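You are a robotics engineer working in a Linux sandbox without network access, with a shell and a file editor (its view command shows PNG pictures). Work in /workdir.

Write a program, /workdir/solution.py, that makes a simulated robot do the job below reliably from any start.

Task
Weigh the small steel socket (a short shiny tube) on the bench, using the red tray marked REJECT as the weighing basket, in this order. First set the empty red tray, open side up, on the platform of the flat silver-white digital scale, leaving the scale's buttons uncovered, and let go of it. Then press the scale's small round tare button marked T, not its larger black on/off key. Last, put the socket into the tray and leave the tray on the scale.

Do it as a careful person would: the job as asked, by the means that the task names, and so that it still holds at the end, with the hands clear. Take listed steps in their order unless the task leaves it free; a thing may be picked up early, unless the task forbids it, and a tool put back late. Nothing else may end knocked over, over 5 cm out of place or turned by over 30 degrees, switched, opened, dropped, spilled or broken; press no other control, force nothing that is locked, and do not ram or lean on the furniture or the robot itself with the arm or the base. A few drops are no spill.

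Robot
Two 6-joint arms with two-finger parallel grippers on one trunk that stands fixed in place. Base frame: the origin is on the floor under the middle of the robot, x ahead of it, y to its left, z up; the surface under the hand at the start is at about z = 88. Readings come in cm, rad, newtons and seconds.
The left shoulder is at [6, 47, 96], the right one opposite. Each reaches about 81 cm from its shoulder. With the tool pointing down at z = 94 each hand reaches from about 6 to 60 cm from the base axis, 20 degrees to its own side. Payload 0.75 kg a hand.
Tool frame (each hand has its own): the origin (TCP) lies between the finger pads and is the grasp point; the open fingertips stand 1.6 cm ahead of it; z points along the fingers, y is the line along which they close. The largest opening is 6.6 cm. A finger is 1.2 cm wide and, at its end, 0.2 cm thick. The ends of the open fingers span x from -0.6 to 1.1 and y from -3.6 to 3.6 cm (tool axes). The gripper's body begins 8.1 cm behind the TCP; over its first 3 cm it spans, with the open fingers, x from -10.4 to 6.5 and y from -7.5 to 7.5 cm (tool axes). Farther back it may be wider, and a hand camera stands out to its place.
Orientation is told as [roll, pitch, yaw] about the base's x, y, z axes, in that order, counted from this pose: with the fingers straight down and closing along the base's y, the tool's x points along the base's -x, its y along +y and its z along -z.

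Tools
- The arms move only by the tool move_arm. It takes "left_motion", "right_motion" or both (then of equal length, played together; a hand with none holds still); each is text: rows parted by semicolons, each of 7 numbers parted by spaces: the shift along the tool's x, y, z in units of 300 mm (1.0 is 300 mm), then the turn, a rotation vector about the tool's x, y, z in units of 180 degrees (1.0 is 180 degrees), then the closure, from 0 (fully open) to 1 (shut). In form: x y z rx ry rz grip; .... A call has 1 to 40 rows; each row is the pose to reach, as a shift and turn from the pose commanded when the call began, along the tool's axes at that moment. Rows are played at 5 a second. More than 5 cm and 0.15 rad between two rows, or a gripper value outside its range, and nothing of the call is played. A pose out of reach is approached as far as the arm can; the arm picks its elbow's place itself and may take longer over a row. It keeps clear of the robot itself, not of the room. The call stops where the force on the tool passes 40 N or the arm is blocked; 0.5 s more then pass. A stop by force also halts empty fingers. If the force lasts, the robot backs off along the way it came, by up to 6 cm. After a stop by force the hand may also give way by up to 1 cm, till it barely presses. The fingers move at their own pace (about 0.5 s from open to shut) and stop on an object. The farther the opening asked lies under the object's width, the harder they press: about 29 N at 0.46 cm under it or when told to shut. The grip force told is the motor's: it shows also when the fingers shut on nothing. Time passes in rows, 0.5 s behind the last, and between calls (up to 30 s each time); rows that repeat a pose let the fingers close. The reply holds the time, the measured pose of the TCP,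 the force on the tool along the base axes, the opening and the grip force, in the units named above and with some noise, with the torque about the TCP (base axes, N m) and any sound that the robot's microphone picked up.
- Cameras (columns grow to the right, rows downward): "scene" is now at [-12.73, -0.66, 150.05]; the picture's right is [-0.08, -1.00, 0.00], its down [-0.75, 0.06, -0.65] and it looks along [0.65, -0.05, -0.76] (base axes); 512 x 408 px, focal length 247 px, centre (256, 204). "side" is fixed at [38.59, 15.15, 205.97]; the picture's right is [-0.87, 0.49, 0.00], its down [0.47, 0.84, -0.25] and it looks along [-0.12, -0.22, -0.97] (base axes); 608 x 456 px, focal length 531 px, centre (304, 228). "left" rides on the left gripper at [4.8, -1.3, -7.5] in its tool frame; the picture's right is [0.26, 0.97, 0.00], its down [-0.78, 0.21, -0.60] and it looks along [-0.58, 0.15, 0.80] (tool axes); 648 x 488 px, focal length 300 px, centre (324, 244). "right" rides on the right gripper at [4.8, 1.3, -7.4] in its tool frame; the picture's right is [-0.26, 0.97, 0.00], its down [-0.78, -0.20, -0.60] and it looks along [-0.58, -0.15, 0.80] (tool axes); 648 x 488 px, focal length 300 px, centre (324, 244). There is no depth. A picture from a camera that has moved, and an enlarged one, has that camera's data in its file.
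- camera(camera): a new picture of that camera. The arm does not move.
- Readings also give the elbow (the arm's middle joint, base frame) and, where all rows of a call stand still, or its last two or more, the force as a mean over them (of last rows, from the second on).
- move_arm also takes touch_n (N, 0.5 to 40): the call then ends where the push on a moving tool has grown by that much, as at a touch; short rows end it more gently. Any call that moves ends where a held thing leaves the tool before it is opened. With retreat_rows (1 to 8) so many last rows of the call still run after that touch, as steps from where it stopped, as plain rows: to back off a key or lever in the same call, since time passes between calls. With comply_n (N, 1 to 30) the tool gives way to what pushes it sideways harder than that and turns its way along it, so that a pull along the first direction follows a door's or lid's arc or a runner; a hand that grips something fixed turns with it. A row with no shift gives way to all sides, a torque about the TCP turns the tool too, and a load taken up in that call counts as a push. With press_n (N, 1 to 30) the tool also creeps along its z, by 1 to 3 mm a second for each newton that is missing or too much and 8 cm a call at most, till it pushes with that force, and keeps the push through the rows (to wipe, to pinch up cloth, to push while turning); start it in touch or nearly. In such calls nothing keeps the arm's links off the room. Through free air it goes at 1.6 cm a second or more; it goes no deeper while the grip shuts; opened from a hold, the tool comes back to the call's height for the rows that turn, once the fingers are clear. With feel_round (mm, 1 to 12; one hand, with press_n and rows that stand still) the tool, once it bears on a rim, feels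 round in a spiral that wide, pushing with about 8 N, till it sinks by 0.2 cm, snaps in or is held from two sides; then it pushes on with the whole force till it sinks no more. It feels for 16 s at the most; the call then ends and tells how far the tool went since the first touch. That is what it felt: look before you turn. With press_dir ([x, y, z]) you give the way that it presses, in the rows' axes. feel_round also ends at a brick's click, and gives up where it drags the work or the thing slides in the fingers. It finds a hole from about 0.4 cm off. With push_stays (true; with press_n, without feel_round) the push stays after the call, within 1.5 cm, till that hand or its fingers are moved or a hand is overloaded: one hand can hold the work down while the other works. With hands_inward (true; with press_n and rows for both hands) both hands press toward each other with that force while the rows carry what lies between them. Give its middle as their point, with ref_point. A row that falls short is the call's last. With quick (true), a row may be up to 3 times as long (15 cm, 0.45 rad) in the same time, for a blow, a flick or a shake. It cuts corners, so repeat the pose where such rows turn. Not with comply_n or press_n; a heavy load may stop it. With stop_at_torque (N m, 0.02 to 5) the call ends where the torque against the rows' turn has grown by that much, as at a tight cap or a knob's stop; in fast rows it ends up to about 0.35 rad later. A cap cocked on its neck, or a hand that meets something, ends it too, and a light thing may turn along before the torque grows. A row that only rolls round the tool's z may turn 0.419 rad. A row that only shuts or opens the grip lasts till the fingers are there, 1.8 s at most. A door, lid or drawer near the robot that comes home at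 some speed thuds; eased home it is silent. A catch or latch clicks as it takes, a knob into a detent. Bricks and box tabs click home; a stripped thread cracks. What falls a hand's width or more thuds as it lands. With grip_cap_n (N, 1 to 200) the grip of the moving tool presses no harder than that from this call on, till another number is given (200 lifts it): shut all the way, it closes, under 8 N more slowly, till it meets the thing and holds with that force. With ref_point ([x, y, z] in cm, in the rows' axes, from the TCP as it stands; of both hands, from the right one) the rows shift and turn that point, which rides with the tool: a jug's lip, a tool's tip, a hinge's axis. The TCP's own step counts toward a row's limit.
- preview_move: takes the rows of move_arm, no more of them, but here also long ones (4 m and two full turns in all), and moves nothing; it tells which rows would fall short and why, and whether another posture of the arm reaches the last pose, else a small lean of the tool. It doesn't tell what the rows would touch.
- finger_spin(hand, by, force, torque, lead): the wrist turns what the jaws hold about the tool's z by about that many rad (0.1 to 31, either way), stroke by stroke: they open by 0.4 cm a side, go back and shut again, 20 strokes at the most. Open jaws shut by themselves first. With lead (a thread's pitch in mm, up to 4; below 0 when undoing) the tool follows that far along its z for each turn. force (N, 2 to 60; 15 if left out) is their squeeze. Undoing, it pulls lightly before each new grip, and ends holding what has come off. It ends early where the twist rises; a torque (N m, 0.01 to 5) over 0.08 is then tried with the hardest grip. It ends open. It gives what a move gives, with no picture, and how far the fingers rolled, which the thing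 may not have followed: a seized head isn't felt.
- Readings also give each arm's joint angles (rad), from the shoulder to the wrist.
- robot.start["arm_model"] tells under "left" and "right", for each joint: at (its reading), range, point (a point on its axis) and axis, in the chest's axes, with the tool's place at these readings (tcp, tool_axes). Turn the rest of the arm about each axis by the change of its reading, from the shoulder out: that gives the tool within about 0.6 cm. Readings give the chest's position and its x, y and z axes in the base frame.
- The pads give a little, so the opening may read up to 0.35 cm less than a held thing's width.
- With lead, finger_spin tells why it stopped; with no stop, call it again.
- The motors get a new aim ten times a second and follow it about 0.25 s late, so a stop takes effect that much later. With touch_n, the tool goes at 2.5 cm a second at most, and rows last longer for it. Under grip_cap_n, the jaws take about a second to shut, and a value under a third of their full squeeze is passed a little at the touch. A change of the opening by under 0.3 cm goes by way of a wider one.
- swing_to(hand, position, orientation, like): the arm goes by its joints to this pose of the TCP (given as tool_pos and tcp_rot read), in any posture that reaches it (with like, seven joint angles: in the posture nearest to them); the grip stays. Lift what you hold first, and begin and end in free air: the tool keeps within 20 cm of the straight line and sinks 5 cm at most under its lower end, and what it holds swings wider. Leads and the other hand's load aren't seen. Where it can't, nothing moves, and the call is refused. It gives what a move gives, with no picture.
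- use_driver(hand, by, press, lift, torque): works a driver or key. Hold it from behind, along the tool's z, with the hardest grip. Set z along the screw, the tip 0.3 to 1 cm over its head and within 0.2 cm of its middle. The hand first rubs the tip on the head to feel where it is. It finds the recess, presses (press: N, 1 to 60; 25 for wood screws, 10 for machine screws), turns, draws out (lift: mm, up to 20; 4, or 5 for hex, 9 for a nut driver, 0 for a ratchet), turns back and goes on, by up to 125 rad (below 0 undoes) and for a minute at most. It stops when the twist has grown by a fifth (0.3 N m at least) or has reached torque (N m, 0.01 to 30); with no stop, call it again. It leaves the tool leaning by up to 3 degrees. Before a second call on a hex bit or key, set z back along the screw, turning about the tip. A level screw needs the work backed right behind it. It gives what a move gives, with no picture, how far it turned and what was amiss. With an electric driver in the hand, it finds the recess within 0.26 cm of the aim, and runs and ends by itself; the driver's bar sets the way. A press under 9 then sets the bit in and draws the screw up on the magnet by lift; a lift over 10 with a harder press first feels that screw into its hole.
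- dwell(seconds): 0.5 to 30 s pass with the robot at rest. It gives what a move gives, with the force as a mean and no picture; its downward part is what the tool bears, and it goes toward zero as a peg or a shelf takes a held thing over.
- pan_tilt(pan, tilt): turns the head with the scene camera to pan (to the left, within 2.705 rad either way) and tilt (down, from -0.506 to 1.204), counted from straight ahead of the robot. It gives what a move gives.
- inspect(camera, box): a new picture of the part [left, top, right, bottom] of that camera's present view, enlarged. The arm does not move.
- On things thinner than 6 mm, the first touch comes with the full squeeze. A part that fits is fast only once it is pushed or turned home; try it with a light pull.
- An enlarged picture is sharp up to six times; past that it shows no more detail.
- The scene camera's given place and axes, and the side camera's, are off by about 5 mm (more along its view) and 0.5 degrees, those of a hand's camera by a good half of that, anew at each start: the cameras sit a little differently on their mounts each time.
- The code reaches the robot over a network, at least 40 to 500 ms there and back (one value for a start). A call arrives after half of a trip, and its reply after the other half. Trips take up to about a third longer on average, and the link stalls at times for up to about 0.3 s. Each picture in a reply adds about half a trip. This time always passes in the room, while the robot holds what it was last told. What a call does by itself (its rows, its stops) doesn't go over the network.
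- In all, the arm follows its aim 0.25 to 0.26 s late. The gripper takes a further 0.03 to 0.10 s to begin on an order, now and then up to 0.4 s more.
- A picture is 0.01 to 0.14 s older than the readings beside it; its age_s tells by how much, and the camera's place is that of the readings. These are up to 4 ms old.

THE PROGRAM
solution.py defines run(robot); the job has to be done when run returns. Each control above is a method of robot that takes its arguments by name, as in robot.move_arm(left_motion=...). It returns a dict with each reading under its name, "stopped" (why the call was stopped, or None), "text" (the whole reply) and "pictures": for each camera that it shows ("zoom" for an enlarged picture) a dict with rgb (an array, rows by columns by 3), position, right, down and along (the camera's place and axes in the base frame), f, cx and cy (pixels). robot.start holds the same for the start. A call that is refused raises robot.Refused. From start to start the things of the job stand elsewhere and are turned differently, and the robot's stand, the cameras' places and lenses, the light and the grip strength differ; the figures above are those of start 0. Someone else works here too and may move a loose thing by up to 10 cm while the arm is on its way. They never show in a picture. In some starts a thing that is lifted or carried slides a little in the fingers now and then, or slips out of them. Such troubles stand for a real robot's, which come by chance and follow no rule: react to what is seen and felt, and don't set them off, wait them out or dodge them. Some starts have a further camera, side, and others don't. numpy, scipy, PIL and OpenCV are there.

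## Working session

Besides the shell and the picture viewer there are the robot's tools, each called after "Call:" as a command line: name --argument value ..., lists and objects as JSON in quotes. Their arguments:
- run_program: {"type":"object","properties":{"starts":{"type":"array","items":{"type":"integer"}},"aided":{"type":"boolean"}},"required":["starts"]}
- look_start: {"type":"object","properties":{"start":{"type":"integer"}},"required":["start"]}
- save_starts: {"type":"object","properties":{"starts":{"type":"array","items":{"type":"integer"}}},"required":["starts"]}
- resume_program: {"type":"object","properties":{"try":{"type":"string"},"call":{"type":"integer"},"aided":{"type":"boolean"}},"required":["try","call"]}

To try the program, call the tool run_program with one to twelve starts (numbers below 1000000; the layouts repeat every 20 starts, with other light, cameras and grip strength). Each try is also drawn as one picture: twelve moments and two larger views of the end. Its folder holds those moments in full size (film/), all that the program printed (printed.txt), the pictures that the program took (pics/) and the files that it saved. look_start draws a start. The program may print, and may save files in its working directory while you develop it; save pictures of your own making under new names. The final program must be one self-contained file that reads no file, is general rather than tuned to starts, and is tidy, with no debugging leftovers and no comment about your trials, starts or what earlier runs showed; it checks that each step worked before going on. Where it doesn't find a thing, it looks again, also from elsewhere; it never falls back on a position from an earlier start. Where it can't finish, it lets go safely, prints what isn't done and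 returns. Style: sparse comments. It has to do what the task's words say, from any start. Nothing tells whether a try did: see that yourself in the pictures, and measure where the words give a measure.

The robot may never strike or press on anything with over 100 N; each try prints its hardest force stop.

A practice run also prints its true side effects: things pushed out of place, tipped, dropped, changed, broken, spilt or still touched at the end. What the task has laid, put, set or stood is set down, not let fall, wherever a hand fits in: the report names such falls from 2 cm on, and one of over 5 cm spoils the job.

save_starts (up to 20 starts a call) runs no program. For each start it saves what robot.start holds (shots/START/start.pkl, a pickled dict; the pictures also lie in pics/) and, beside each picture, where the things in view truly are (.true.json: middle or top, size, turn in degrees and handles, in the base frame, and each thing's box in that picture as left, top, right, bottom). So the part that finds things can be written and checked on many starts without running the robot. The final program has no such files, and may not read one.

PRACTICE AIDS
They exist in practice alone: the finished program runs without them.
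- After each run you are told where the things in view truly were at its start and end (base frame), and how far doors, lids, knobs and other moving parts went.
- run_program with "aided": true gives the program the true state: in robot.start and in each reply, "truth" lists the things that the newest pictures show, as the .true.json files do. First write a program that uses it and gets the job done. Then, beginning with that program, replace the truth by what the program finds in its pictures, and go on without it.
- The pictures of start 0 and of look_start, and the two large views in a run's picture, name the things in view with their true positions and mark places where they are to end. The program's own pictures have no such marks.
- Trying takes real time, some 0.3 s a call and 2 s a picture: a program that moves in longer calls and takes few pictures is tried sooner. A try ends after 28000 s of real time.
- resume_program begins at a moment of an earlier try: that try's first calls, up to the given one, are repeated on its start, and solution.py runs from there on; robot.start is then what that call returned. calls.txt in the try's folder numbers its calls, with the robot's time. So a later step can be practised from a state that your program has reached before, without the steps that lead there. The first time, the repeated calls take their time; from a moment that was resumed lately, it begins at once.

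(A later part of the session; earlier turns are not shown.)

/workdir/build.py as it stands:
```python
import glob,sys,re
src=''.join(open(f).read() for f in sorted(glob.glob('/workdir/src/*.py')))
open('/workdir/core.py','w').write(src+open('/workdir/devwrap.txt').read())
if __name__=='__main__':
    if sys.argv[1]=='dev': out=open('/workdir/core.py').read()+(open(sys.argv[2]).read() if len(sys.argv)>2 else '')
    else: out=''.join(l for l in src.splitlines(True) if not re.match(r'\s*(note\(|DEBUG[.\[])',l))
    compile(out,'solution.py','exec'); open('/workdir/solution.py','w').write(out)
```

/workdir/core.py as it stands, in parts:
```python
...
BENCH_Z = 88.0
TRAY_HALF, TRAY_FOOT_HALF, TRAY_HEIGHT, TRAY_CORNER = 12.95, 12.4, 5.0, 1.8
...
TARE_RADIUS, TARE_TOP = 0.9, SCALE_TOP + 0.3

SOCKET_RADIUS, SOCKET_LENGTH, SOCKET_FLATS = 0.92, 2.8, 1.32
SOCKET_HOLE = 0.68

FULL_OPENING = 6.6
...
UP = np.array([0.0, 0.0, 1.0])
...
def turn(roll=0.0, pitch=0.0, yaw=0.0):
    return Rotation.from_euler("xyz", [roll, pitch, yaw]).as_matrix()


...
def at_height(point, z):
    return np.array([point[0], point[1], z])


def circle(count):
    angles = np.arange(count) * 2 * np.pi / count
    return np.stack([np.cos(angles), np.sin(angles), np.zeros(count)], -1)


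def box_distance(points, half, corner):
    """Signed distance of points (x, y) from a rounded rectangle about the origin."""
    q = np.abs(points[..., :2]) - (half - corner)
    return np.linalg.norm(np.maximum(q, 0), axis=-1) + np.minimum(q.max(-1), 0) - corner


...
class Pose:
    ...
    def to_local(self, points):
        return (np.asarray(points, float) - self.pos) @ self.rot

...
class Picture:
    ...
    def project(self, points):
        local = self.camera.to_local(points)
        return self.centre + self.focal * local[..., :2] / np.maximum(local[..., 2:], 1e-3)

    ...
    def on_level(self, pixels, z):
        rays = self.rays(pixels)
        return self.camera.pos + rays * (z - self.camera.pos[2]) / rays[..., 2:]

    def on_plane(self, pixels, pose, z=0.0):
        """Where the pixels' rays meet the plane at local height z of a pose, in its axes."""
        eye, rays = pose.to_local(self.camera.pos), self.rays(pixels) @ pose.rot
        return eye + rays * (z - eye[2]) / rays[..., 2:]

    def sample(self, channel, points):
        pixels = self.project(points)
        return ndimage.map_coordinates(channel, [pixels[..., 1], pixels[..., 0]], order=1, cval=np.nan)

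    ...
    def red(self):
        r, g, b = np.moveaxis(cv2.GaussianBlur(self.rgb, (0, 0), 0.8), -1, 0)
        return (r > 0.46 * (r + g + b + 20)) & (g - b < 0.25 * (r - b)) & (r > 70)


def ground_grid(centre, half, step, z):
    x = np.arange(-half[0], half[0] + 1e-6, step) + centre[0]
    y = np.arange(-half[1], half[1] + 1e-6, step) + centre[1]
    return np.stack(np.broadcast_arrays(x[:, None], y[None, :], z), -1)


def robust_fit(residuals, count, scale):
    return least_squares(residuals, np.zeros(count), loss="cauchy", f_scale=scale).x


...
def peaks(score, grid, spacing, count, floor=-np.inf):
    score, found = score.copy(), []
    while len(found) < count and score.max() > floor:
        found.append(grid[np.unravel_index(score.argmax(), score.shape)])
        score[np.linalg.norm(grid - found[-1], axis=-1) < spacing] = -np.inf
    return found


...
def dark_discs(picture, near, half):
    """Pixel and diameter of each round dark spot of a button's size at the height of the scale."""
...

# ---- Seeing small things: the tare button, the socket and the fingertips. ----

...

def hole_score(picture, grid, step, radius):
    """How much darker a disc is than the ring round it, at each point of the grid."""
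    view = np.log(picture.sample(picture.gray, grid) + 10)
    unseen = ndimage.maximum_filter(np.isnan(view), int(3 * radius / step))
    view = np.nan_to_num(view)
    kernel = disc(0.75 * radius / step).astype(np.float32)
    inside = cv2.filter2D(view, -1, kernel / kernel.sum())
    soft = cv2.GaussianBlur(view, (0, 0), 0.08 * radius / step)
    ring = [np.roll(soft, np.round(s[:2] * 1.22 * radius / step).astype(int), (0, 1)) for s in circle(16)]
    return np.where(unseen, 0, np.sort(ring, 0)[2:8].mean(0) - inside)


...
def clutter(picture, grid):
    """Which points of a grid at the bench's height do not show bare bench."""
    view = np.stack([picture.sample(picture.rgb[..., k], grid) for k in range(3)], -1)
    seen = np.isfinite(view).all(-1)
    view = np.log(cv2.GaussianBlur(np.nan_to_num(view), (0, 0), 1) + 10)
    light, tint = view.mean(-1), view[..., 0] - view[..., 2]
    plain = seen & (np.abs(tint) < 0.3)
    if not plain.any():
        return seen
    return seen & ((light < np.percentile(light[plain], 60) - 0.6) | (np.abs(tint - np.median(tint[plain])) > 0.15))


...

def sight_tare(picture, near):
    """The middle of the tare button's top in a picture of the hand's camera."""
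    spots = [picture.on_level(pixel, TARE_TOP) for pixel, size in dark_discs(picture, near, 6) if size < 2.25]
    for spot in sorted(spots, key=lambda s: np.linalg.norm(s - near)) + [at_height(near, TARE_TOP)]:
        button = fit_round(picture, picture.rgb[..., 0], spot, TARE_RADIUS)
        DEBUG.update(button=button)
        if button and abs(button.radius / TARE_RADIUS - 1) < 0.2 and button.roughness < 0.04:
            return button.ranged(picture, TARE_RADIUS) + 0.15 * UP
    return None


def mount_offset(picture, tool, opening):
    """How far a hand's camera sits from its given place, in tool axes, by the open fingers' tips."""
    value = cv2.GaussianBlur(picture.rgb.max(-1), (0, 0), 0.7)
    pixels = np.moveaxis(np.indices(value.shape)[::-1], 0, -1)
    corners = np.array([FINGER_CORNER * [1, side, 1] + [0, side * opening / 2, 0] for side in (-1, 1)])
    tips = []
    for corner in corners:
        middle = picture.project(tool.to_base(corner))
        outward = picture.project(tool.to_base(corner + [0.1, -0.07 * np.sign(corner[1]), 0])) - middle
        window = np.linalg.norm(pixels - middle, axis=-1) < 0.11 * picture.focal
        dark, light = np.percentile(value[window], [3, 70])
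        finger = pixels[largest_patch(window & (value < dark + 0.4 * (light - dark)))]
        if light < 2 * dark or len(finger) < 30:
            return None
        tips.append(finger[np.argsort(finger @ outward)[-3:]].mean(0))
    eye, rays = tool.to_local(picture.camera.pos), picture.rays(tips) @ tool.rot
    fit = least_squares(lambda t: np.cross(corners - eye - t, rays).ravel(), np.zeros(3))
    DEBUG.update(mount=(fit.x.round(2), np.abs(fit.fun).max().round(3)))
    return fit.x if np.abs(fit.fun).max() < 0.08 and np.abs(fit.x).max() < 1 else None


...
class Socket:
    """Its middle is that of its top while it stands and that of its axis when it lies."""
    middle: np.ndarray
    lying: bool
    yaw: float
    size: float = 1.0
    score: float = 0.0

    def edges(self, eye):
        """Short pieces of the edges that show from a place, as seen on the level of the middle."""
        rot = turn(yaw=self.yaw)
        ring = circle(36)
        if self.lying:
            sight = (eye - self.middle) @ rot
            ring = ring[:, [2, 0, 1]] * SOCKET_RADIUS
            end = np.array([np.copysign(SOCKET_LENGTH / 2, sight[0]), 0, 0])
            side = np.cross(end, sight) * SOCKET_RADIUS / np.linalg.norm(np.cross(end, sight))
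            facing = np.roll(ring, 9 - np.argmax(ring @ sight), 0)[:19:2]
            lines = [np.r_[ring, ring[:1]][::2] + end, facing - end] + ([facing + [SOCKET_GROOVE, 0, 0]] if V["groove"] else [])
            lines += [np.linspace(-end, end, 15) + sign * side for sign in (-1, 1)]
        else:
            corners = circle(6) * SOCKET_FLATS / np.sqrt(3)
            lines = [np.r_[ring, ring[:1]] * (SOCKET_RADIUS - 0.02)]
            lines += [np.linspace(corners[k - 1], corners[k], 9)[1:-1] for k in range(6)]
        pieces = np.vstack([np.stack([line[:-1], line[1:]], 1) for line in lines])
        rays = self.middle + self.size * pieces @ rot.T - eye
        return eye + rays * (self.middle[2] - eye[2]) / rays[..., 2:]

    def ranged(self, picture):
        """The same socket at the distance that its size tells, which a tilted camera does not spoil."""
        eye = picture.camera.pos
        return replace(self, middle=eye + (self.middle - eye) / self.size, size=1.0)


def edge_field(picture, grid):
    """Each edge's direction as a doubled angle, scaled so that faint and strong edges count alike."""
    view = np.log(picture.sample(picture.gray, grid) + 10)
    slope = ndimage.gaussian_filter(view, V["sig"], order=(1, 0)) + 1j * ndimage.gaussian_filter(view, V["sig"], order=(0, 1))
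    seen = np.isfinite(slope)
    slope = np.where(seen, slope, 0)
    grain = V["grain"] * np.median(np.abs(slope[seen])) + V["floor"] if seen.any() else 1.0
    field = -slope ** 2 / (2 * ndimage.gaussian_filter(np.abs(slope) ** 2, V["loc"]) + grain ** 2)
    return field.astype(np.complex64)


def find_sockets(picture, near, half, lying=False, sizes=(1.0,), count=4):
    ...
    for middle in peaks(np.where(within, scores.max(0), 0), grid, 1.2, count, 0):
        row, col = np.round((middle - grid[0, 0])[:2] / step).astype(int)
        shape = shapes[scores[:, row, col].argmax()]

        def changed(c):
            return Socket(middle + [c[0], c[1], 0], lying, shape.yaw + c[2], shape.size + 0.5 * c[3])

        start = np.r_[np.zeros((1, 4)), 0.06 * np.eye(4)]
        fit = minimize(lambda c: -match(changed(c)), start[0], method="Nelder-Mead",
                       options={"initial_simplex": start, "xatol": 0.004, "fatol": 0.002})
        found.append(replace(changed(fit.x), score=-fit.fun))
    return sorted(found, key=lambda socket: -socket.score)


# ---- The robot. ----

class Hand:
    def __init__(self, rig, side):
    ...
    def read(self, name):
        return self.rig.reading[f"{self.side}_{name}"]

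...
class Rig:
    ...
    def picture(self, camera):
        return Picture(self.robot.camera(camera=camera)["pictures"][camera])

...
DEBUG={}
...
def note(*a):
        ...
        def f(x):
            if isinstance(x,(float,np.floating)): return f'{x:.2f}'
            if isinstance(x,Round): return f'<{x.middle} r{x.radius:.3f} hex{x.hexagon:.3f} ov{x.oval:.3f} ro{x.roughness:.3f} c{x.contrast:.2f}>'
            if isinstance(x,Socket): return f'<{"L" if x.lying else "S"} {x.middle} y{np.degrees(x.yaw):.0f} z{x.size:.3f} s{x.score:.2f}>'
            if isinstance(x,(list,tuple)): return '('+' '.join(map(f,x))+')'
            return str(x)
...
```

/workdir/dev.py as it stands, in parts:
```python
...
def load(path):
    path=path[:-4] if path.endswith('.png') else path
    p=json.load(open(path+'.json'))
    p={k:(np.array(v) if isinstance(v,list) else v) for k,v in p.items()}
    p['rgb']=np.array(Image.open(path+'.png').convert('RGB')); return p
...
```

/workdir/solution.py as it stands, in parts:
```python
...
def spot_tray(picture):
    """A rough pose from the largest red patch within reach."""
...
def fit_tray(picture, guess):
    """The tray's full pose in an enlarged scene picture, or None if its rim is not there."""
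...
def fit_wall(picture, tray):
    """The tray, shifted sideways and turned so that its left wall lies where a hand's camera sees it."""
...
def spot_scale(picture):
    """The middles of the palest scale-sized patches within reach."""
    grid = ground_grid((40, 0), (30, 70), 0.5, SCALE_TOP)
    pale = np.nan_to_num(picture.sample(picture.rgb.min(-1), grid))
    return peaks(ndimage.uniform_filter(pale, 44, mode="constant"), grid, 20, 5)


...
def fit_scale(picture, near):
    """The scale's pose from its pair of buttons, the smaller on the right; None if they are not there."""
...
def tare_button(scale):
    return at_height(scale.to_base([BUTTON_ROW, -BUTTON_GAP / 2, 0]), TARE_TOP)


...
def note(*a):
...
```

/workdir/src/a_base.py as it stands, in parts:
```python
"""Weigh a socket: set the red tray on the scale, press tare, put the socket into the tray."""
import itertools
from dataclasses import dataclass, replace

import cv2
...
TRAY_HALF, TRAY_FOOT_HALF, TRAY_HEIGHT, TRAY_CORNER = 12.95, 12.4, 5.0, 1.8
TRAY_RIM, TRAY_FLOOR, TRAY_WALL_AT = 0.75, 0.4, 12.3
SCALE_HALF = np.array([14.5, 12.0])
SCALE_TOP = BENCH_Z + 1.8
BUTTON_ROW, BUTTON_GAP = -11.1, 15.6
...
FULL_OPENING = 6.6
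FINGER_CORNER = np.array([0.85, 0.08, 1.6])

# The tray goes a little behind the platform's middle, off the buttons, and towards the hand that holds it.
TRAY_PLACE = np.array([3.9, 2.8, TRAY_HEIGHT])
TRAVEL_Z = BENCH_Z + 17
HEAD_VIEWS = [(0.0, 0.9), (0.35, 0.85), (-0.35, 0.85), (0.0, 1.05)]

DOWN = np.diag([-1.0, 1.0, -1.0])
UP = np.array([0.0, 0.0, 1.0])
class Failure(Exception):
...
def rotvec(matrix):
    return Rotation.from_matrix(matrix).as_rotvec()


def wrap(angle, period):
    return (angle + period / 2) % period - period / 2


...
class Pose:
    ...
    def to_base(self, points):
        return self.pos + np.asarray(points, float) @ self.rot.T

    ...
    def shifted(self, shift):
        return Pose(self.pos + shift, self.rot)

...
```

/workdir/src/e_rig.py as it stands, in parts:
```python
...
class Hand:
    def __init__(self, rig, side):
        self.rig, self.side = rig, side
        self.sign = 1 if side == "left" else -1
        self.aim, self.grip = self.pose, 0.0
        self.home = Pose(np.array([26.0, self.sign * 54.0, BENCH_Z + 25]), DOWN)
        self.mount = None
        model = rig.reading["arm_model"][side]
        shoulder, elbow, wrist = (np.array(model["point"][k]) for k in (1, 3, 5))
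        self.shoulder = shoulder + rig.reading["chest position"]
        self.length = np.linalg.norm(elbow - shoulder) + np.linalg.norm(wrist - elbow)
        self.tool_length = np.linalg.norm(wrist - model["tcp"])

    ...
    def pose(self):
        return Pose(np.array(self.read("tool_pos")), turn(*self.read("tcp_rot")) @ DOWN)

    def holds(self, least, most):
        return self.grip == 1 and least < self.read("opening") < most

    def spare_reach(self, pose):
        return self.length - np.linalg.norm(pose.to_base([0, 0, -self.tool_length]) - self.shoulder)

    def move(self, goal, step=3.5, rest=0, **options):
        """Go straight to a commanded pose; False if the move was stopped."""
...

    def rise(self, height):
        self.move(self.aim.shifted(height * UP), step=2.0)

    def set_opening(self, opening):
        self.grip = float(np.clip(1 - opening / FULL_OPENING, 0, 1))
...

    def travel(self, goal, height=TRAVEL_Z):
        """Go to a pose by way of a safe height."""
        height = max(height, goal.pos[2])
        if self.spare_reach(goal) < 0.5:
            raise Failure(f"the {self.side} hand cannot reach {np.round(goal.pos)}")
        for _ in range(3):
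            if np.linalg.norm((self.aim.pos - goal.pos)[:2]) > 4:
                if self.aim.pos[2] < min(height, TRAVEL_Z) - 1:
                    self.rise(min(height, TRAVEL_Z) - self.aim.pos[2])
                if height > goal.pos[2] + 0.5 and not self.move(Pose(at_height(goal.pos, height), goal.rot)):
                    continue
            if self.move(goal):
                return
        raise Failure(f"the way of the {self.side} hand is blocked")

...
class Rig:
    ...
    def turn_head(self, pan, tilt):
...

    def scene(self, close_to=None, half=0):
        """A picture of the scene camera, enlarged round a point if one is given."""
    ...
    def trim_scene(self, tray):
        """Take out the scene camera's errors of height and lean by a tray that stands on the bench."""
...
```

```bash
cd /workdir && cp -r src src_v1 && cat > src/d2_socket.py <<'EOF'


# ---- Seeing the socket. It mirrors what is round it, so it is known by its edges. ----

@dataclass
class Socket:
    """Its middle is that of its top while it stands and that of its axis when it lies."""
    middle: np.ndarray
    stance: str
    yaw: float
    size: float = 1.0
    score: float = 0.0

    @property
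    def lying(self):
        return self.stance == "lying"

    @property
    def foot(self):
        return self.middle - SOCKET_MIDDLE[self.stance] * UP

    def edges(self, eye):
        """Short pieces of the edges that show from a place, as seen on the level of the middle."""
        rot = turn(yaw=self.yaw)
        if self.lying:
            sight = (eye - self.middle) @ rot
            ring = circle(18)[:, [2, 0, 1]] * SOCKET_RADIUS
            end = np.array([np.copysign(SOCKET_LENGTH / 2, sight[0]), 0, 0])
            side = np.cross(end, sight) * SOCKET_RADIUS / np.linalg.norm(np.cross(end, sight))
            lines = [np.r_[ring, ring[:1]] + end, np.roll(ring, 4 - np.argmax(ring @ sight), 0)[:9] - end]
            lines += [np.linspace(-end, end, 15) + sign * side for sign in (-1, 1)]
        else:
            count, flats = SOCKET_HOLES[self.stance]
            ring, corners = circle(36) * (SOCKET_RADIUS - 0.02), circle(count) * flats / 2 / np.cos(np.pi / count)
            lines = [np.r_[ring, ring[:1]]]
            lines += [np.linspace(corners[k - 1], corners[k], 36 // count + 3)[1:-1] for k in range(count)]
        pieces = np.vstack([np.stack([line[:-1], line[1:]], 1) for line in lines])
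        rays = self.middle + self.size * pieces @ rot.T - eye
        return eye + rays * (self.middle[2] - eye[2]) / rays[..., 2:]

    def ranged(self, picture):
        """The same socket at the distance that its size tells, which a tilted camera does not spoil."""
        eye, size = picture.camera.pos, np.clip(self.size, 0.95, 1.05) if self.lying else self.size
        return replace(self, middle=eye + (self.middle - eye) / size, size=1.0)


def edge_field(picture, grid):
    """Each edge's direction as a doubled angle, scaled so that faint and strong edges count alike."""
    view = np.log(picture.sample(picture.gray, grid) + 10)
    slope = ndimage.gaussian_filter(view, 0.9, order=(1, 0)) + 1j * ndimage.gaussian_filter(view, 0.9, order=(0, 1))
    seen = np.isfinite(slope)
    slope = np.where(seen, slope, 0)
    grain = 0.005 + (4 * np.percentile(np.abs(slope[seen]), 40) if seen.any() else 0)
    return (-slope ** 2 / (2 * ndimage.gaussian_filter(np.abs(slope) ** 2, 1.5) + grain ** 2)).astype(np.complex64)


def lone_clusters(field, step):
    """How much denser the edges are within a socket's size of each cell than round it."""
    busy = cv2.resize(np.abs(field), None, fx=0.25, fy=0.25, interpolation=cv2.INTER_AREA)
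    reach = np.linalg.norm(ground_grid((0, 0), (3.2, 3.2), 4 * step, 0), axis=-1)
    core, ring = reach < 1.3, (reach > 2.1) & (reach < 3.2)
    return cv2.resize(cv2.filter2D(busy, -1, core / core.sum() - ring / ring.sum()), field.shape[::-1])


def match_sockets(picture, foot, half, stance, sizes=(1.0,)):
    """The good matches of a socket in a given stance round a point of its support, the best first."""
    step, eye, lying = 0.05, picture.camera.pos, stance == "lying"
    near = foot + SOCKET_MIDDLE[stance] * UP
    grid = ground_grid(near, (half + 3, half + 3), step, near[2])
    field = edge_field(picture, grid)
    bonus = lone_clusters(field, step) * lying

    def cell(points):
        return (points - grid[0, 0])[..., :2] / step

    def marks(socket):
        pieces = socket.edges(eye)
        along = (pieces[:, 1] - pieces[:, 0]) @ [1, 1j, 0]
        return cell(pieces.mean(1)), np.conj(along / np.abs(along)) ** 2 / len(along)

    def coarse(shape):
        cells, weights = marks(shape)
        cells = np.round(cells - cell(near)).astype(int)
        kernel = np.zeros(2 * np.abs(cells).max(0) + 1, np.complex64)
        np.add.at(kernel, tuple((cells + np.abs(cells).max(0)).T), weights)
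        return cv2.filter2D(soft.real, -1, kernel.real) - cv2.filter2D(soft.imag, -1, kernel.imag)

    def fine(socket):
        cells, weights = marks(socket)
        return ((ndimage.map_coordinates(field, cells.T, order=1) @ weights).real
                + ndimage.map_coordinates(bonus, cell(socket.middle)[:, None], order=1)[0])

    period = 180 if lying else 360 // SOCKET_HOLES[stance][0]
    shapes = [Socket(near, stance, yaw, size) for yaw in np.radians(np.arange(0, period, 12)) for size in sizes]
    soft = ndimage.gaussian_filter(field, 2 if lying else 0.8)
    scores = np.array([coarse(shape) for shape in shapes]) + 0.6 * bonus
    within = np.abs(grid - near).max(-1) <= half
    found = []
    for middle in peaks(np.where(within, scores.max(0), 0), grid, 1.2, 6, 0.1):
        row, col = np.round(cell(middle)).astype(int)
        shape = shapes[scores[:, row, col].argmax()]

        def changed(change):
            return Socket(middle + [*change[:2], 0], stance, shape.yaw + change[2], shape.size + change[3] / 2)

        fit = minimize(lambda change: -fine(changed(change)), np.zeros(4), method="Nelder-Mead",
                       options={"initial_simplex": 0.06 * np.eye(5, 4, -1), "xatol": 0.004, "fatol": 0.002})
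        found.append(replace(changed(fit.x), score=-fit.fun))
    DEBUG.update(matches=sorted(found, key=lambda socket: -socket.score))
    good = [s for s in found if s.score > 0.42 and 0.87 * min(sizes) < s.size < 1.13 * max(sizes)]
    return sorted(good, key=lambda socket: -socket.score)


def clutter(picture, grid):
    """Which points of a grid at the bench's height do not show bare bench."""
    view = np.stack([picture.sample(picture.rgb[..., k], grid) for k in range(3)], -1)
    seen = np.isfinite(view).all(-1)
    view = np.log(cv2.GaussianBlur(np.nan_to_num(view), (0, 0), 1) + 10)
    light, tint = view.mean(-1), view[..., 0] - view[..., 2]
    plain = seen & (np.abs(tint) < 0.3)
    if not plain.any():
        return seen
    return seen & ((light < np.percentile(light[plain], 60) - 0.6) | (np.abs(tint - np.median(tint[plain])) > 0.15))


def stands_free(picture, socket):
    """Whether bare bench shows round most of a socket."""
    grid = ground_grid(socket.middle, (9, 9), 0.15, BENCH_Z)
    reach = np.linalg.norm(grid - picture.on_level(picture.project(socket.foot + SOCKET_RADIUS * UP), BENCH_Z), axis=-1)
    ring = (reach > 2.6) & (reach < 3.8)
    view = np.log(np.nan_to_num(picture.sample(picture.gray, grid)) + 10)
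    sharp = ndimage.gaussian_gradient_magnitude(view, 0.8) > 0.06
    DEBUG.update(free=(sharp | clutter(picture, grid))[ring].mean())
    return (sharp | clutter(picture, grid))[ring].mean() < (0.35 if socket.lying else 0.5)


def lies_in_tray(picture, socket, tray):
    """Whether a match is something other than red plastic on the part of the tray's floor that shows."""
    patch = socket.middle + np.vstack([circle(12) * radius for radius in (0.2, 0.4, 0.6, 0.8)])
    in_view = box_distance(picture.on_plane(picture.project(socket.middle), tray), TRAY_HALF, TRAY_CORNER) < -1
    on_floor = box_distance(tray.to_local(socket.middle), TRAY_FOOT_HALF, TRAY_CORNER) < 0
    DEBUG.update(red=picture.sample(picture.red().astype(np.float32), patch).mean())
    return in_view and on_floor and picture.sample(picture.red().astype(np.float32), patch).mean() < 0.8
EOF
python3 - <<'EOF'
import re
s=open('/workdir/src/a_base.py').read()
s=s.replace("SOCKET_RADIUS, SOCKET_LENGTH, SOCKET_FLATS = 0.92, 2.8, 1.32\nSOCKET_HOLE = 0.68\n",
'''SOCKET_RADIUS, SOCKET_LENGTH = 0.92, 2.8
SOCKET_HOLES = {"upright": (6, 1.32), "inverted": (4, 0.97)}  # corners, width across the flats
SOCKET_MIDDLE = {"upright": SOCKET_LENGTH, "inverted": SOCKET_LENGTH, "lying": SOCKET_RADIUS}
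''')
open('/workdir/src/a_base.py','w').write(s)
s=open('/workdir/src/d1_round.py').read()
a=s.index("def hole_score"); b=s.index("def sight_tare")
s=s[:a]+s[b:]
a=s.index("# ---- Seeing small things"); b=s.index("def mount_offset")
s=s[:a]+'''def fit_circle(picture, middle, radius):
    """Middle and mean radius of a dark round spot on an assumed level, or None."""
    spokes, logs = circle(72), np.log(picture.rgb[..., 0] + 10)
    sight = middle - picture.camera.pos
    across = np.arctan2(sight[1], sight[0]) + np.pi / 2
    radii = np.full(len(spokes), radius)

    def waves(points):
        angle = np.arctan2(points[:, 1], points[:, 0]) - across
        return np.stack([np.cos(k * angle - phase) for k in (0, 1, 2) for phase in (0, np.pi / 2)], -1)

    for reach in (0.4, 0.3, 0.2, 0.15):
        pixels, rise = picture.edges(logs, middle + radii[:, None] * spokes, spokes, reach * radius, 0.04 * radius)
        rim = picture.on_level(pixels[rise > 0.04], middle[2]) - middle
        if len(rim) < 40:
            return None
        basis, lengths = waves(rim), np.linalg.norm(rim, axis=1) - radius
        terms = robust_fit(lambda t: np.r_[basis @ t - lengths, 0.1 * t], 6, 0.04 * radius)
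        roughness = np.percentile(np.abs(basis @ terms - lengths), 70) / radius
        middle = middle + turn(yaw=across) @ [terms[2], terms[3], 0]
        terms[2:4] = 0
        radii = radius + waves(spokes) @ terms
    DEBUG.update(button=(middle, radius + terms[0] + terms[4], roughness * 100))
    return (middle, radius + terms[0] + terms[4]) if roughness < 0.04 else None


def sight_tare(picture, near):
    """The top of the tare button in a hand's picture. Its size tells the distance, even if the camera is tilted."""
    eye = picture.camera.pos
    spots = [picture.on_level(pixel, TARE_TOP) for pixel, size in dark_discs(picture, near, 6) if size < 2.25]
    for spot in sorted(spots, key=lambda s: np.linalg.norm(s - near)) + [at_height(near, TARE_TOP)]:
        middle, radius = fit_circle(picture, spot, TARE_RADIUS) or (None, 0)
        if abs(radius / TARE_RADIUS - 1) < 0.2:
            return eye + (middle - eye) * TARE_RADIUS / radius + 0.15 * UP
    return None
'''
tail=open('/workdir/src/d1_round.py').read(); tail=tail[tail.index("def mount_offset"):]
open('/workdir/src/d1_round.py','w').write(s)
r=open('/workdir/src/e_rig.py').read()
r=r.replace("# ---- The robot. ----\n\n","# ---- The robot. ----\n\n"+tail+"\n\n")
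open('/workdir/src/e_rig.py','w').write(r)
s=open('/workdir/devwrap.txt').read()
s=re.sub(r"            if isinstance\(x,Round\).*\n","",s).replace('{"L" if x.lying else "S"}','{x.stance[0]}')
open('/workdir/devwrap.txt','w').write(s)
EOF
cat > t8.py <<'EOF'
import build,pickle,numpy as np,time,sys
from core import *
import core
SZ=1.07**np.arange(-3,4)
def show(tag,p,foot,half,sizes=(1.,),st=('upright','inverted','lying'),tray=None):
    o=[]
    for k in st:
        g=match_sockets(p,foot,half,k,sizes); m=DEBUG['matches']
        for x in g:
            if tray is None: fr=stands_free(p,x); o.append(f"{k[0]}:{x.score:.2f}@{np.linalg.norm((x.middle-foot)[:2]):.1f}/{DEBUG['free']:.2f}")
            else: fr=lies_in_tray(p,x,tray); o.append(f"{k[0]}:{x.score:.2f}@{np.linalg.norm((x.middle-foot)[:2]):.1f}/{fr}{DEBUG['red']:.2f}")
        if not g: o.append(f"({k[0]}{m[0].score if m else 0:.2f})")
    print(tag,' '.join(o))
if __name__=='__main__':
  for s in (0,3,5,7,12,14,18,19):
    L=pickle.load(open(f'runs/007_start{s}/log.pkl','rb'))
    for i in (2,12):
        c=at_height(L[i][2]['socket']['centre'],88); show(f"{s}/{i} tilt{L[i][2]['socket']['tilt']}",Picture(L[i][1]),c,12)
  for r in ('005_start2','005_start11','005_start13'):
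    L=pickle.load(open(f'runs/{r}/log.pkl','rb'))
    for e in L:
        c=np.array(e[2]['socket']['centre'])-1.4*UP
        if e[0]=='socket': show(r+e[0],Picture(e[1]),c,12)
        if e[0]=='end': show(r+e[0],Picture(e[1]),c,12,tray=Pose(np.array(e[2]['parts tray']['centre'])+2.5*UP,np.eye(3)))
        if e[0] in('s_high','s_mid','s_low'): show(r+e[0],Picture(e[1]),c,4,SZ,('upright',))
  L=pickle.load(open('runs/006_start2/log.pkl','rb')); show('empty',Picture(L[43][1]),np.array([41.7,-14,90.2]),12,tray=Pose(np.array([41.7,-14,94.8]),np.eye(3)))
  show('glare',Picture(L[38][1]),np.array([39.37,-47.99,88]),5,SZ,('upright',))
  L=pickle.load(open('runs/006_start13/log.pkl','rb')); show('full',Picture(L[-1][1]),np.array([42.5,-10.3,90.2]),12,tray=Pose(np.array([42.5,-10.3,94.8]),np.eye(3)))
  for s in (0,7,12,18):
    L=pickle.load(open(f'runs/007_start{s}/log.pkl','rb'))
    show(f'{s} last',Picture(L[10][1]),at_height(L[2][2]['socket']['centre'],88),2,SZ,('upright',))
EOF
time python3 t8.py
```

```text
0/2 tilt0 u:0.65@1.2/0.07 i:0.42@1.3/0.08 l:0.62@1.2/0.07 l:0.59@0.9/0.05 l:0.46@1.7/0.11
0/12 tilt90 (u0.32) (i0.35) l:0.64@1.5/0.01 l:0.55@1.3/0.12 l:0.53@2.2/0.08
3/2 tilt0 u:0.54@0.9/0.04 (i0.39) l:0.60@1.2/0.03 l:0.58@2.3/0.10 l:0.50@0.9/0.10 l:0.42@1.5/0.05
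3/12 tilt0 u:0.53@1.0/0.07 (i0.35) l:0.61@1.6/0.08 l:0.58@2.4/0.07 l:0.47@1.1/0.08 l:0.47@1.2/0.07
5/2 tilt0 u:0.63@1.2/0.05 (i0.38) l:0.71@1.6/0.03 l:0.60@2.6/0.10 l:0.49@0.6/0.11 l:0.46@15.0/0.41
5/12 tilt0 u:0.59@1.2/0.07 (i0.38) l:0.64@1.9/0.05 l:0.56@3.1/0.06 l:0.43@0.4/0.11
7/2 tilt0 u:0.60@1.9/0.07 (i0.35) l:0.61@12.0/0.73 l:0.52@2.5/0.12 l:0.51@8.4/0.58 l:0.44@7.4/0.51
7/12 tilt90 (u0.25) (i0.35) l:0.75@1.7/0.03 l:0.52@11.7/0.55 l:0.51@12.8/0.59 l:0.45@1.0/0.04
12/2 tilt0 u:0.56@0.6/0.03 (i0.38) l:0.60@13.3/0.35 l:0.59@12.8/0.35 l:0.58@0.8/0.01 l:0.54@11.9/0.37 l:0.49@1.0/0.10 l:0.48@2.0/0.09
12/12 tilt90 (u0.21) (i0.26) l:0.54@0.6/0.00
14/2 tilt0 u:0.53@0.5/0.04 (i0.35) l:0.65@1.4/0.08 l:0.58@0.9/0.10 l:0.52@12.0/0.54 l:0.50@2.5/0.08
14/12 tilt90 (u0.27) (i0.38) l:0.84@0.4/0.05 l:0.64@0.8/0.04 l:0.53@1.6/0.13
18/2 tilt0 u:0.48@1.2/0.05 (i0.34) l:0.53@1.4/0.04 l:0.52@2.8/0.08 l:0.44@0.5/0.11
18/12 tilt90 (u0.33) (i0.34) l:0.68@0.9/0.02 l:0.61@0.8/0.08 l:0.56@1.9/0.13 l:0.49@11.7/0.35
19/2 tilt0 u:0.63@0.6/0.04 (i0.35) l:0.62@0.2/0.03 l:0.55@0.9/0.10 l:0.54@1.9/0.10
19/12 tilt13 (u0.00) (i0.00) (l0.00)
005_start2socket u:0.61@1.5/0.05 (i0.37) l:0.67@0.6/0.08 l:0.66@1.2/0.03 l:0.46@2.2/0.11
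005_start2s_high u:0.80@1.1/0.00
005_start2s_mid u:0.82@0.6/0.10
005_start2s_low u:0.81@0.3/0.35
005_start2end u:0.66@1.4/True0.00 i:0.52@1.4/True0.00 l:0.64@1.3/False0.95 l:0.58@0.9/True0.18 l:0.55@10.7/False1.00 l:0.52@2.3/False1.00 l:0.49@9.6/False1.00 l:0.48@8.5/False1.00
005_start11socket u:0.64@0.5/0.10 (i0.33) l:0.58@0.7/0.07 l:0.48@2.3/0.11 l:0.48@1.8/0.12 l:0.42@1.2/0.14 l:0.42@2.0/0.16
005_start11s_high u:0.66@0.5/0.22
005_start11s_mid u:0.85@0.2/0.24
005_start11s_low u:0.88@0.1/0.49
005_start11end u:0.67@0.8/True0.00 i:0.48@0.7/True0.00 l:0.79@1.1/True0.79 l:0.65@1.8/True0.10 l:0.50@0.9/False1.00 l:0.42@11.8/False0.00
005_start13socket u:0.61@0.4/0.24 (i0.34) l:0.62@6.4/0.59 l:0.61@0.7/0.27 l:0.53@2.0/0.38 l:0.48@5.8/0.70 l:0.47@0.9/0.23
005_start13s_high u:0.70@0.7/0.19
005_start13s_mid u:0.76@0.5/0.24
005_start13s_low u:0.72@0.7/0.55
005_start13end u:0.70@0.8/True0.00 i:0.43@0.7/True0.00 l:0.76@1.2/True0.78 l:0.53@2.2/True0.06 l:0.46@0.3/False0.95 l:0.44@11.5/False1.00 l:0.43@14.2/False0.00
empty (u0.17) (i0.20) l:0.43@14.3/False1.00
glare u:0.63@0.6/0.07
full u:0.89@2.6/True0.00 i:0.46@2.6/True0.00 l:0.87@2.3/True0.78 l:0.59@1.9/True0.11 l:0.55@3.4/False0.98 l:0.47@13.9/False1.00 l:0.42@12.2/False1.00
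0 last u:0.52@0.2/0.49
7 last u:0.58@0.4/0.43
12 last u:0.63@0.4/0.41
18 last u:0.70@0.1/0.46
real	1m16.150s
user	1m4.954s
sys	0m1.817s
```

```bash
cd /workdir && python3 - <<'EOF'
import pickle
s=pickle.load(open('shots/0/start.pkl','rb')); print(s['arm_model']['right']['range'], s['arm_model']['left']['range'])
s=open('src/d2_socket.py').read()
s=s.replace("(0.35 if socket.lying else 0.5)","(0.3 if socket.lying else 0.55)")
s+='''

def neighbours(picture, socket, scale, tray):
    """Where other things stand round a socket on the bench, counted from its middle."""
    grid = ground_grid(socket.middle, (8, 8), 0.2, BENCH_Z)
    axis = picture.on_level(picture.project(np.linspace(socket.foot, socket.middle, 8)), BENCH_Z)
    own = np.linalg.norm(grid[..., None, :] - axis, axis=-1).min(-1) < (2.4 if socket.lying else 1.8)
    taken = ndimage.binary_opening(clutter(picture, grid) & ~own, iterations=2)
    taken |= box_distance(scale.to_local(grid), SCALE_HALF, 1.5) < 0
    taken |= box_distance(tray.to_local(grid), TRAY_HALF, TRAY_CORNER) < 0.5
    return grid[taken] - socket.middle
'''
open('src/d2_socket.py','w').write(s)
EOF
cat > src/f_job.py <<'EOF'


# ---- The job. ----

def foot_corners(tray):
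    return tray.to_base(ground_grid((0, 0), (TRAY_FOOT_HALF,) * 2, 2 * TRAY_FOOT_HALF, -TRAY_HEIGHT)).reshape(-1, 3)


def well_placed(tray, scale, slack):
    """Whether the tray stands flat on the platform with both buttons free."""
    buttons = scale.to_base([[BUTTON_ROW, side * BUTTON_GAP / 2, 0] for side in (-1, 1)])
    free = box_distance(tray.to_local(buttons), TRAY_HALF, TRAY_CORNER).min()
    off = scale.to_local(tray.pos) - TRAY_PLACE
    note("placed? off", off, "free", free, "yaw", np.degrees(tray.yaw - scale.yaw), "tilt", np.degrees(tray.tilt))
    return free > 1.5 - slack and np.all(np.abs(off) < np.add([1.6, 1.6, 0.9], slack)) and tray.tilt < 0.035


def socket_grasp(socket, heading, above=0.0):
    rot = turn(pitch=-0.2, yaw=heading) @ DOWN
    pads = socket.middle + (0.35 if socket.lying else -1.0) * UP
    return Pose(pads - rot @ [0.25, 0, 0.6] + above * UP, rot)


def best_heading(hand, socket, others):
    """The heading within reach at which the open fingers keep farthest from other things."""
    def merit(heading):
        room = box_distance(others @ turn(yaw=heading), np.array([1.0, 4.0]), 0.5).min(initial=2.5)
        strain = max(0.0, 2.0 - hand.spare_reach(socket_grasp(socket, heading)))
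        awkward = 3 * abs(np.sin(heading - socket.yaw)) if socket.lying else abs(heading + 0.3 * hand.sign)
        return room - 0.4 * awkward - 3 * strain

    middle = -0.65 * hand.sign
    turns = socket.yaw + np.array([0, np.pi / 2]) if socket.lying else np.radians(np.arange(0, 180, 10))
    return max(middle + wrap(turns - middle, np.pi), key=merit)


class Job:
    def __init__(self, robot):
        self.rig = Rig(robot)
        self.left, self.right = self.rig.left, self.rig.right
        self.tray = self.scale = None
        self.placed = self.tared = self.loaded = False
        self.socket_near = self.right.home.pos
        self.socket_held_at = None

    def to_do(self):
        steps = ("set the tray on the scale", "press the tare button", "put the socket into the tray")
        return [step for step, done in zip(steps, (self.placed, self.tared, self.loaded)) if not done]

    def work(self):
        """Look with the hands clear, do the first step that is not done, and look again."""
        self.park()
        self.rig.turn_head(*HEAD_VIEWS[0])
        self.right.look()
        self.find_tray()
        self.rig.trim_scene(self.tray)
        tries = Counter()

        def attempt(step):
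            tries[step] += 1
            if tries[step] > MOST_TRIES:
                raise Failure(f"{step} failed {MOST_TRIES} times")
            return tries[step]

        while True:
            self.park()
            self.find_tray()
            self.find_scale()
            self.placed = well_placed(self.tray, self.scale, 0.3 if self.placed else 0.0)
            if not self.placed:
                self.tared = self.tared and self.loaded
                attempt("placing the tray")
                self.place_tray()
            elif not self.tared:
                self.tared = self.press_tare(force=min(7.5 + 1.5 * attempt("pressing the tare button"), 16))
            else:
                socket = self.find_socket()
                self.loaded = self.support(socket.middle) > SCALE_TOP
                if self.loaded:
                    return self.park()
                attempt("moving the socket")
                self.load_socket(socket)

    def park(self):
        for hand in (self.left, self.right):
            hand.park()

    def stop_safely(self):
        for hand in (self.left, self.right):
            try:
                self.let_go(hand)
                hand.park()
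            except (Failure, self.rig.robot.Refused) as reason:
                print(f"The {hand.side} hand could not be drawn back: {reason}.")

    def let_go(self, hand):
        """Lower whatever the hand holds till it rests, open, and lift the hand off."""
        if hand.holds(*SOCKET_HOLD) and self.socket_held_at is not None:
            self.lower_socket(hand)
            hand.set_opening(hand.read("opening") + 2)
        elif hand.holds(*TRAY_HOLD):
            self.lower_tray()
            hand.set_opening(FULL_OPENING)
        elif hand.holds(TRAY_HOLD[0], FULL_OPENING):
            hand.set_opening(FULL_OPENING)
        hand.rise_to(TRAVEL_Z - 1)

    def support(self, place):
        """The height of what lies under a place."""
        if box_distance(self.tray.to_local(place), TRAY_HALF, TRAY_CORNER) < 0:
            return SCALE_TOP + TRAY_FLOOR
        return SCALE_TOP if box_distance(self.scale.to_local(place), SCALE_HALF, 1.5) < 0 else BENCH_Z

    def views(self):
        """Whole pictures of the bench: as the head stands, then from other angles."""
        yield self.rig.scene()
        for pan, tilt in HEAD_VIEWS[1:] + HEAD_VIEWS[:1]:
            self.rig.turn_head(pan, tilt)
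            yield self.rig.wide

    # -- The tray and the scale --

    def see_tray(self, guess):
        tray = fit_tray(self.rig.scene(guess.pos - 2 * UP, TRAY_HALF + 6), guess)
        note("tray", tray and (tray.pos.round(2), np.degrees(rotvec(tray.rot)).round(1)), DEBUG.get("sides"))
        return tray

    def find_tray(self):
        for view in self.views():
            guess = spot_tray(view)
            tray = guess and self.see_tray(guess)
            if tray:
                self.tray = tray
                return
        raise Failure("the red tray was not found")

    def find_scale(self):
        for view in self.views():
            for place in ([self.scale.pos] if self.scale else []) + spot_scale(view):
                scale = fit_scale(self.rig.scene(place, 19), place)
                if scale:
                    note("scale", scale.pos, np.degrees(scale.yaw), DEBUG["gap"], np.array(DEBUG["sizes"]))
                    self.scale = scale
                    return
            # A tray that is out of place may hide the buttons.
            if self.scale and not well_placed(self.tray, self.scale, 0.0):
                return
        raise Failure("the scale was not found")

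    def place_tray(self):
        if self.grasp_tray():
            self.carry_tray()
        self.let_go(self.left)

    def grasp_tray(self):
        """Take the middle of the left wall, with the wrist leaning back to gain reach."""
        hand = self.left

        def grasp(tray, above=0.0):
            return Pose(tray.to_base([0, TRAY_WALL_AT, above - 1.3]), tray.rot @ turn(pitch=-0.5) @ DOWN)

        def in_place():
            now = self.see_tray(self.tray)
            return now is not None and np.linalg.norm(now.pos - self.tray.pos) < 1.5

        hand.grip = 0.0
        hand.travel(grasp(self.tray, 8.5))
        wall = self.tray
        for above in (5.0, 0.0):
            wall = fit_wall(hand.look(), wall) if in_place() else None
            note("wall", wall is not None, DEBUG.get("change"), DEBUG.get("fits"))
            if wall is None:
                return False
            hand.reach(grasp(wall, above), **({} if above else {"touch_n": 10}))
        if hand.pose.pos[2] > grasp(wall, 1.2).pos[2] or not in_place():
            return False
        hand.set_opening(0)
        return hand.holds(*TRAY_HOLD)

    def steer_tray(self, goal, step):
        """Move the held tray towards a pose and see where it got; False if it is no longer held."""
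        hand, tray = self.left, self.tray
        aim = Pose(goal.to_base(tray.to_local(hand.aim.pos)), goal.rot @ tray.rot.T @ hand.aim.rot)
        if hand.spare_reach(aim) < 0.3:
            note("OUT OF REACH", aim.pos)
            return False
        before = hand.pose
        hand.move(aim, step, rest=2)
        after = hand.pose
        expected = Pose(after.to_base(before.to_local(tray.pos)), after.rot @ before.rot.T @ tray.rot)
        self.tray = self.see_tray(expected) or expected
        return hand.holds(*TRAY_HOLD)

    def carry_tray(self):
        self.tray = self.see_tray(self.tray) or self.tray
        height = SCALE_TOP + TRAY_HEIGHT + 2.0
        level = turn(yaw=wrap(self.scale.yaw, np.pi / 2))

        # Held by one wall the tray droops, so it is lifted with its free side raised.
        lifted = Pose(at_height(self.tray.pos - [1.0, 0, 0], height + 1.5), turn(roll=-0.08, yaw=self.tray.yaw))
        if not self.steer_tray(lifted, 0.8):
            return
        if abs(self.tray.to_local(self.left.pose.pos)[0]) > 6 or self.tray.tilt > 0.35:
            return

        way = [TRAY_ENTRY, TRAY_PLACE] if self.scale.to_local(self.tray.pos)[1] > TRAY_ENTRY[1] + 2 else [TRAY_PLACE]
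        for point in way:
            stop = Pose(at_height(self.scale.to_base(point), height), level)
            for _ in range(4):
                sags = foot_corners(self.tray)[:, 2].min() < SCALE_TOP + 1.0
                raised = Pose(at_height(self.tray.pos, height + 0.5), turn(yaw=self.tray.yaw))
                if not (self.steer_tray(raised, 0.8) if sags else self.steer_tray(stop, 1.2)):
                    return
                if np.linalg.norm((self.tray.pos - stop.pos)[:2]) < 3:
                    break
            else:
                return

        self.scale = fit_scale(self.rig.scene(self.scale.pos, 19), self.scale.pos) or self.scale
        goal = Pose(self.scale.to_base(TRAY_PLACE), level)
        for _ in range(4):
            if not self.steer_tray(goal.shifted(0.9 * UP), 0.6):
                return
            if np.abs(foot_corners(self.tray) - foot_corners(goal))[:, :2].max() < 0.6:
                break
        self.steer_tray(goal.shifted(-0.25 * UP), 0.4)

    def lower_tray(self):
        for _ in range(3):
            over_scale = box_distance(self.scale.to_local(self.tray.pos), SCALE_HALF, 0) < TRAY_FOOT_HALF
            under = SCALE_TOP if over_scale else BENCH_Z
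            gaps = foot_corners(self.tray)[:, 2] - under
            note("gaps", gaps)
            rest = Pose(at_height(self.tray.pos, under + TRAY_HEIGHT - 0.25), turn(yaw=self.tray.yaw))
            if (gaps.mean() < 0.35 and gaps.max() < 0.8) or not self.steer_tray(rest, 0.4):
                return

    # -- The tare button --

    def press_tare(self, force):
        """Press with the shut fingertips, leaning away from the tray; True if the button clicked."""
        hand = self.right
        rot = self.scale.rot @ turn(pitch=-0.35) @ DOWN

        def over(button, back, above=0.0):
            return Pose(button - rot @ [0.55, 0, FINGER_CORNER[2] + back] + above * UP, rot)

        button = tare_button(self.scale)
        hand.grip = 1.0
        hand.travel(over(button, 9))
        for half, back, above in ((7, 4.5, 0), (2.5, 0.8, 1.0), (2.5, 0, 1.0)):
            seen = sight_tare(hand.look(button, half), button)
            note("tare", seen, DEBUG.get("button"))
            if seen is None or np.linalg.norm(seen - tare_button(self.scale)) > 5:
                hand.move(over(button, 9), step=2.0)
                return False
            button = seen
            hand.reach(over(button, back, above))
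        hand.reach(over(button, 0, -1.2), step=0.3, touch_n=force)
        clicked = "click" in self.rig.heard
        hand.move(over(button, 9), step=2.0)
        return clicked

    # -- The socket --

    def nearer_hand(self, place):
        return self.left if place[1] > 0 else self.right

    def look_from_above(self, place, half):
        hand = self.nearer_hand(place)
        (self.left if hand is self.right else self.right).park()
        hand.grip = 0.0
        hand.travel(Pose(place + [-7, 0, 20], turn(pitch=-0.2) @ DOWN))
        return hand.look(place + SOCKET_RADIUS * UP, half)

    def find_socket(self):
        """Search the tray and the bench, from the head and then from above with a hand."""
        floor = at_height(self.tray.pos, SCALE_TOP + TRAY_FLOOR)
        places = [np.array([x, y, BENCH_Z]) for x in (30, 50) for y in range(-60, 61, 20)]
        places.sort(key=lambda place: np.linalg.norm((place - self.socket_near)[:2]))
        for look in (self.rig.scene, self.look_from_above):
            picture = look(floor, TRAY_HALF)
            for stance in ("upright", "lying"):
                for socket in match_sockets(picture, floor, TRAY_HALF, stance):
                    note("in tray?", socket, lies_in_tray(picture, socket, self.tray), DEBUG["red"])
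                    if lies_in_tray(picture, socket, self.tray):
                        return socket
            pictures = {}
            for stance, (number, place) in itertools.product(("upright", "lying"), enumerate(places)):
                pictures[number] = pictures.get(number) or look(place, 12)
                for socket in match_sockets(pictures[number], place, 11, stance):
                    note("on bench?", socket, self.support(socket.middle), stands_free(pictures[number], socket), DEBUG["free"])
                    if self.support(socket.middle) == BENCH_Z and stands_free(pictures[number], socket):
                        return socket
        raise Failure("the socket was not found")

    def load_socket(self, socket):
        hand = self.nearer_hand(socket.middle)
        self.park()
        self.socket_near = socket.middle
        if self.grasp_socket(hand, socket):
            self.socket_held_at = hand.pose.pos[2] - BENCH_Z
            self.loaded = self.carry_socket(hand)
            self.socket_near = hand.pose.pos
        self.let_go(hand)
        self.socket_held_at = None

    def grasp_socket(self, hand, socket):
        """Close in step by step, going on only while the hand's camera sees the socket where it was."""
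        def sight(half, stances, sizes):
            picture = hand.look(socket.middle, half + 1.5)
            for stance in stances:
                for match in match_sockets(picture, socket.foot, half, stance, sizes):
                    note("sight", match, match.ranged(picture))
                    return match.ranged(picture)
            note("NO SIGHT", DEBUG["matches"][:2])
            return None

        others = neighbours(self.rig.scene(socket.middle, 10), socket, self.scale, self.tray)
        hand.grip = 1 - 4.6 / FULL_OPENING
        hand.travel(socket_grasp(socket, best_heading(hand, socket, others), 9))
        socket = sight(5.5, ("upright", "inverted", "lying"), (0.87, 0.93, 1.0, 1.07, 1.15))
        if socket is None:
            return False
        heading = best_heading(hand, socket, others)
        note("heading", np.degrees(heading))
        for above in (4.5, 2.5, 0.0):
            hand.reach(socket_grasp(socket, heading, above), **({} if above else {"step": 0.5, "touch_n": 8}))
            socket = sight(2.5, [socket.stance], (0.93, 1.0, 1.07))
            if socket is None:
                return False
        for _ in range(3):
            goal = socket_grasp(socket, heading)
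            miss = (goal.pos - hand.pose.pos) @ goal.rot
            note("miss", miss)
            if np.all(np.abs(miss) < [0.4, 0.5, 0.5]):
                break
            hand.reach(Pose(hand.pose.pos + goal.rot @ np.clip(miss, -1.0, [1.0, 1.0, 0.7]), goal.rot), rest=2)
            socket = sight(2.0, [socket.stance], (0.93, 1.0, 1.07))
            if socket is None:
                return False
        hand.set_opening(0)
        return hand.holds(*SOCKET_HOLD)

    def carry_socket(self, hand):
        """Bring the socket over the rim to just above the tray's floor; False if it is lost on the way."""
        rest = SCALE_TOP + TRAY_FLOOR + self.socket_held_at
        height = rest + TRAY_HEIGHT + 1.5

        def go(goal):
            for _ in range(3):
                arrived = hand.move(goal, step=1.8)
                if arrived or not hand.holds(*SOCKET_HOLD):
                    return hand.holds(*SOCKET_HOLD)
            raise Failure("the way of the socket is blocked")

        def over_tray():
            away = at_height(self.tray.pos - hand.shoulder, 0)
            spot = self.tray.pos - 3.5 * away / np.linalg.norm(away)
            return Pose(at_height(spot, height), turn(pitch=-0.2, yaw=np.arctan2(away[1], away[0])) @ DOWN)

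        if not (go(Pose(at_height(hand.aim.pos, height), hand.aim.rot)) and go(over_tray())):
            return False
        self.tray = self.see_tray(self.tray) or self.tray
        return go(over_tray().shifted((rest + 2.0 - height) * UP))

    def lower_socket(self, hand):
        """Go down till the socket rests. A touch far too high is the joints' friction, and is passed."""
        rest = self.support(hand.pose.pos) + self.socket_held_at
        for _ in range(3):
            hand.move(Pose(at_height(hand.aim.pos, rest - 2.0), hand.aim.rot), step=0.3, touch_n=5)
            note("set down at", hand.pose.pos[2] - rest)
            if hand.pose.pos[2] < rest + 1.0:
                return
            hand.move(hand.aim.shifted(-0.6 * UP))


def run(robot):
    job = Job(robot)
    try:
        job.work()
    except (Failure, robot.Refused) as reason:
        job.stop_safely()
        print(f"Stopped: {reason}. Not done: {', '.join(job.to_do()) or 'the last check'}.")
    else:
        print("Done: the tray is on the scale, the scale was tared and the socket is in the tray.")
EOF
python3 - <<'EOF'
s=open('/workdir/src/a_base.py').read()
s=s.replace("import itertools\n","import itertools\nfrom collections import Counter\n")
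s=s.replace("FINGER_CORNER = np.array([0.85, 0.08, 1.6])\n","FINGER_CORNER = np.array([0.85, 0.08, 1.6])\nTRAY_HOLD, SOCKET_HOLD = (0.12, 1.2), (1.2, 3.2)  # openings that tell a hold\n")
s=s.replace("TRAVEL_Z =","TRAY_ENTRY = np.array([2.3, 20.0, TRAY_HEIGHT])\nTRAVEL_Z =")
s=s.replace("(0.0, 1.05)]\n","(0.0, 1.05)]\nMOST_TRIES = 8\n")
open('/workdir/src/a_base.py','w').write(s)
s=open('/workdir/src/e_rig.py').read()
s=s.replace('''    def rise(self, height):
        self.move(self.aim.shifted(height * UP), step=2.0)
''','''    def rise_to(self, z):
        if self.aim.pos[2] < z - 1:
            self.move(Pose(at_height(self.aim.pos, z), self.aim.rot), step=2.0)
''')
s=s.replace('''    def travel(self, goal, height=TRAVEL_Z):
        """Go to a pose by way of a safe height."""
        height = max(height, goal.pos[2])
''','''    def travel(self, goal):
        """Go to a pose by way of a safe height."""
''')
s=s.replace('''                if self.aim.pos[2] < min(height, TRAVEL_Z) - 1:
                    self.rise(min(height, TRAVEL_Z) - self.aim.pos[2])
                if height > goal.pos[2] + 0.5 and not self.move(Pose(at_height(goal.pos, height), goal.rot)):
''','''                self.rise_to(TRAVEL_Z)
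                if goal.pos[2] < TRAVEL_Z - 0.5 and not self.move(Pose(at_height(goal.pos, TRAVEL_Z), goal.rot)):
''')
open('/workdir/src/e_rig.py','w').write(s)
EOF
python3 build.py dev && python3 -m pyflakes solution.py 2>&1 | head
```

```text
[[-3.05433, 3.05433], [-1.81514, 1.22173], [0.0, 0.0], [0.03491, 3.10669], [-3.05433, 3.05433], [-1.8326, 2.19911], [-3.05433, 3.05433]] [[-3.05433, 3.05433], [-1.81514, 1.22173], [0.0, 0.0], [0.03491, 3.10669], [-3.05433, 3.05433], [-1.8326, 2.19911], [-3.05433, 3.05433]]
python3.13: No module named pyflakes
```

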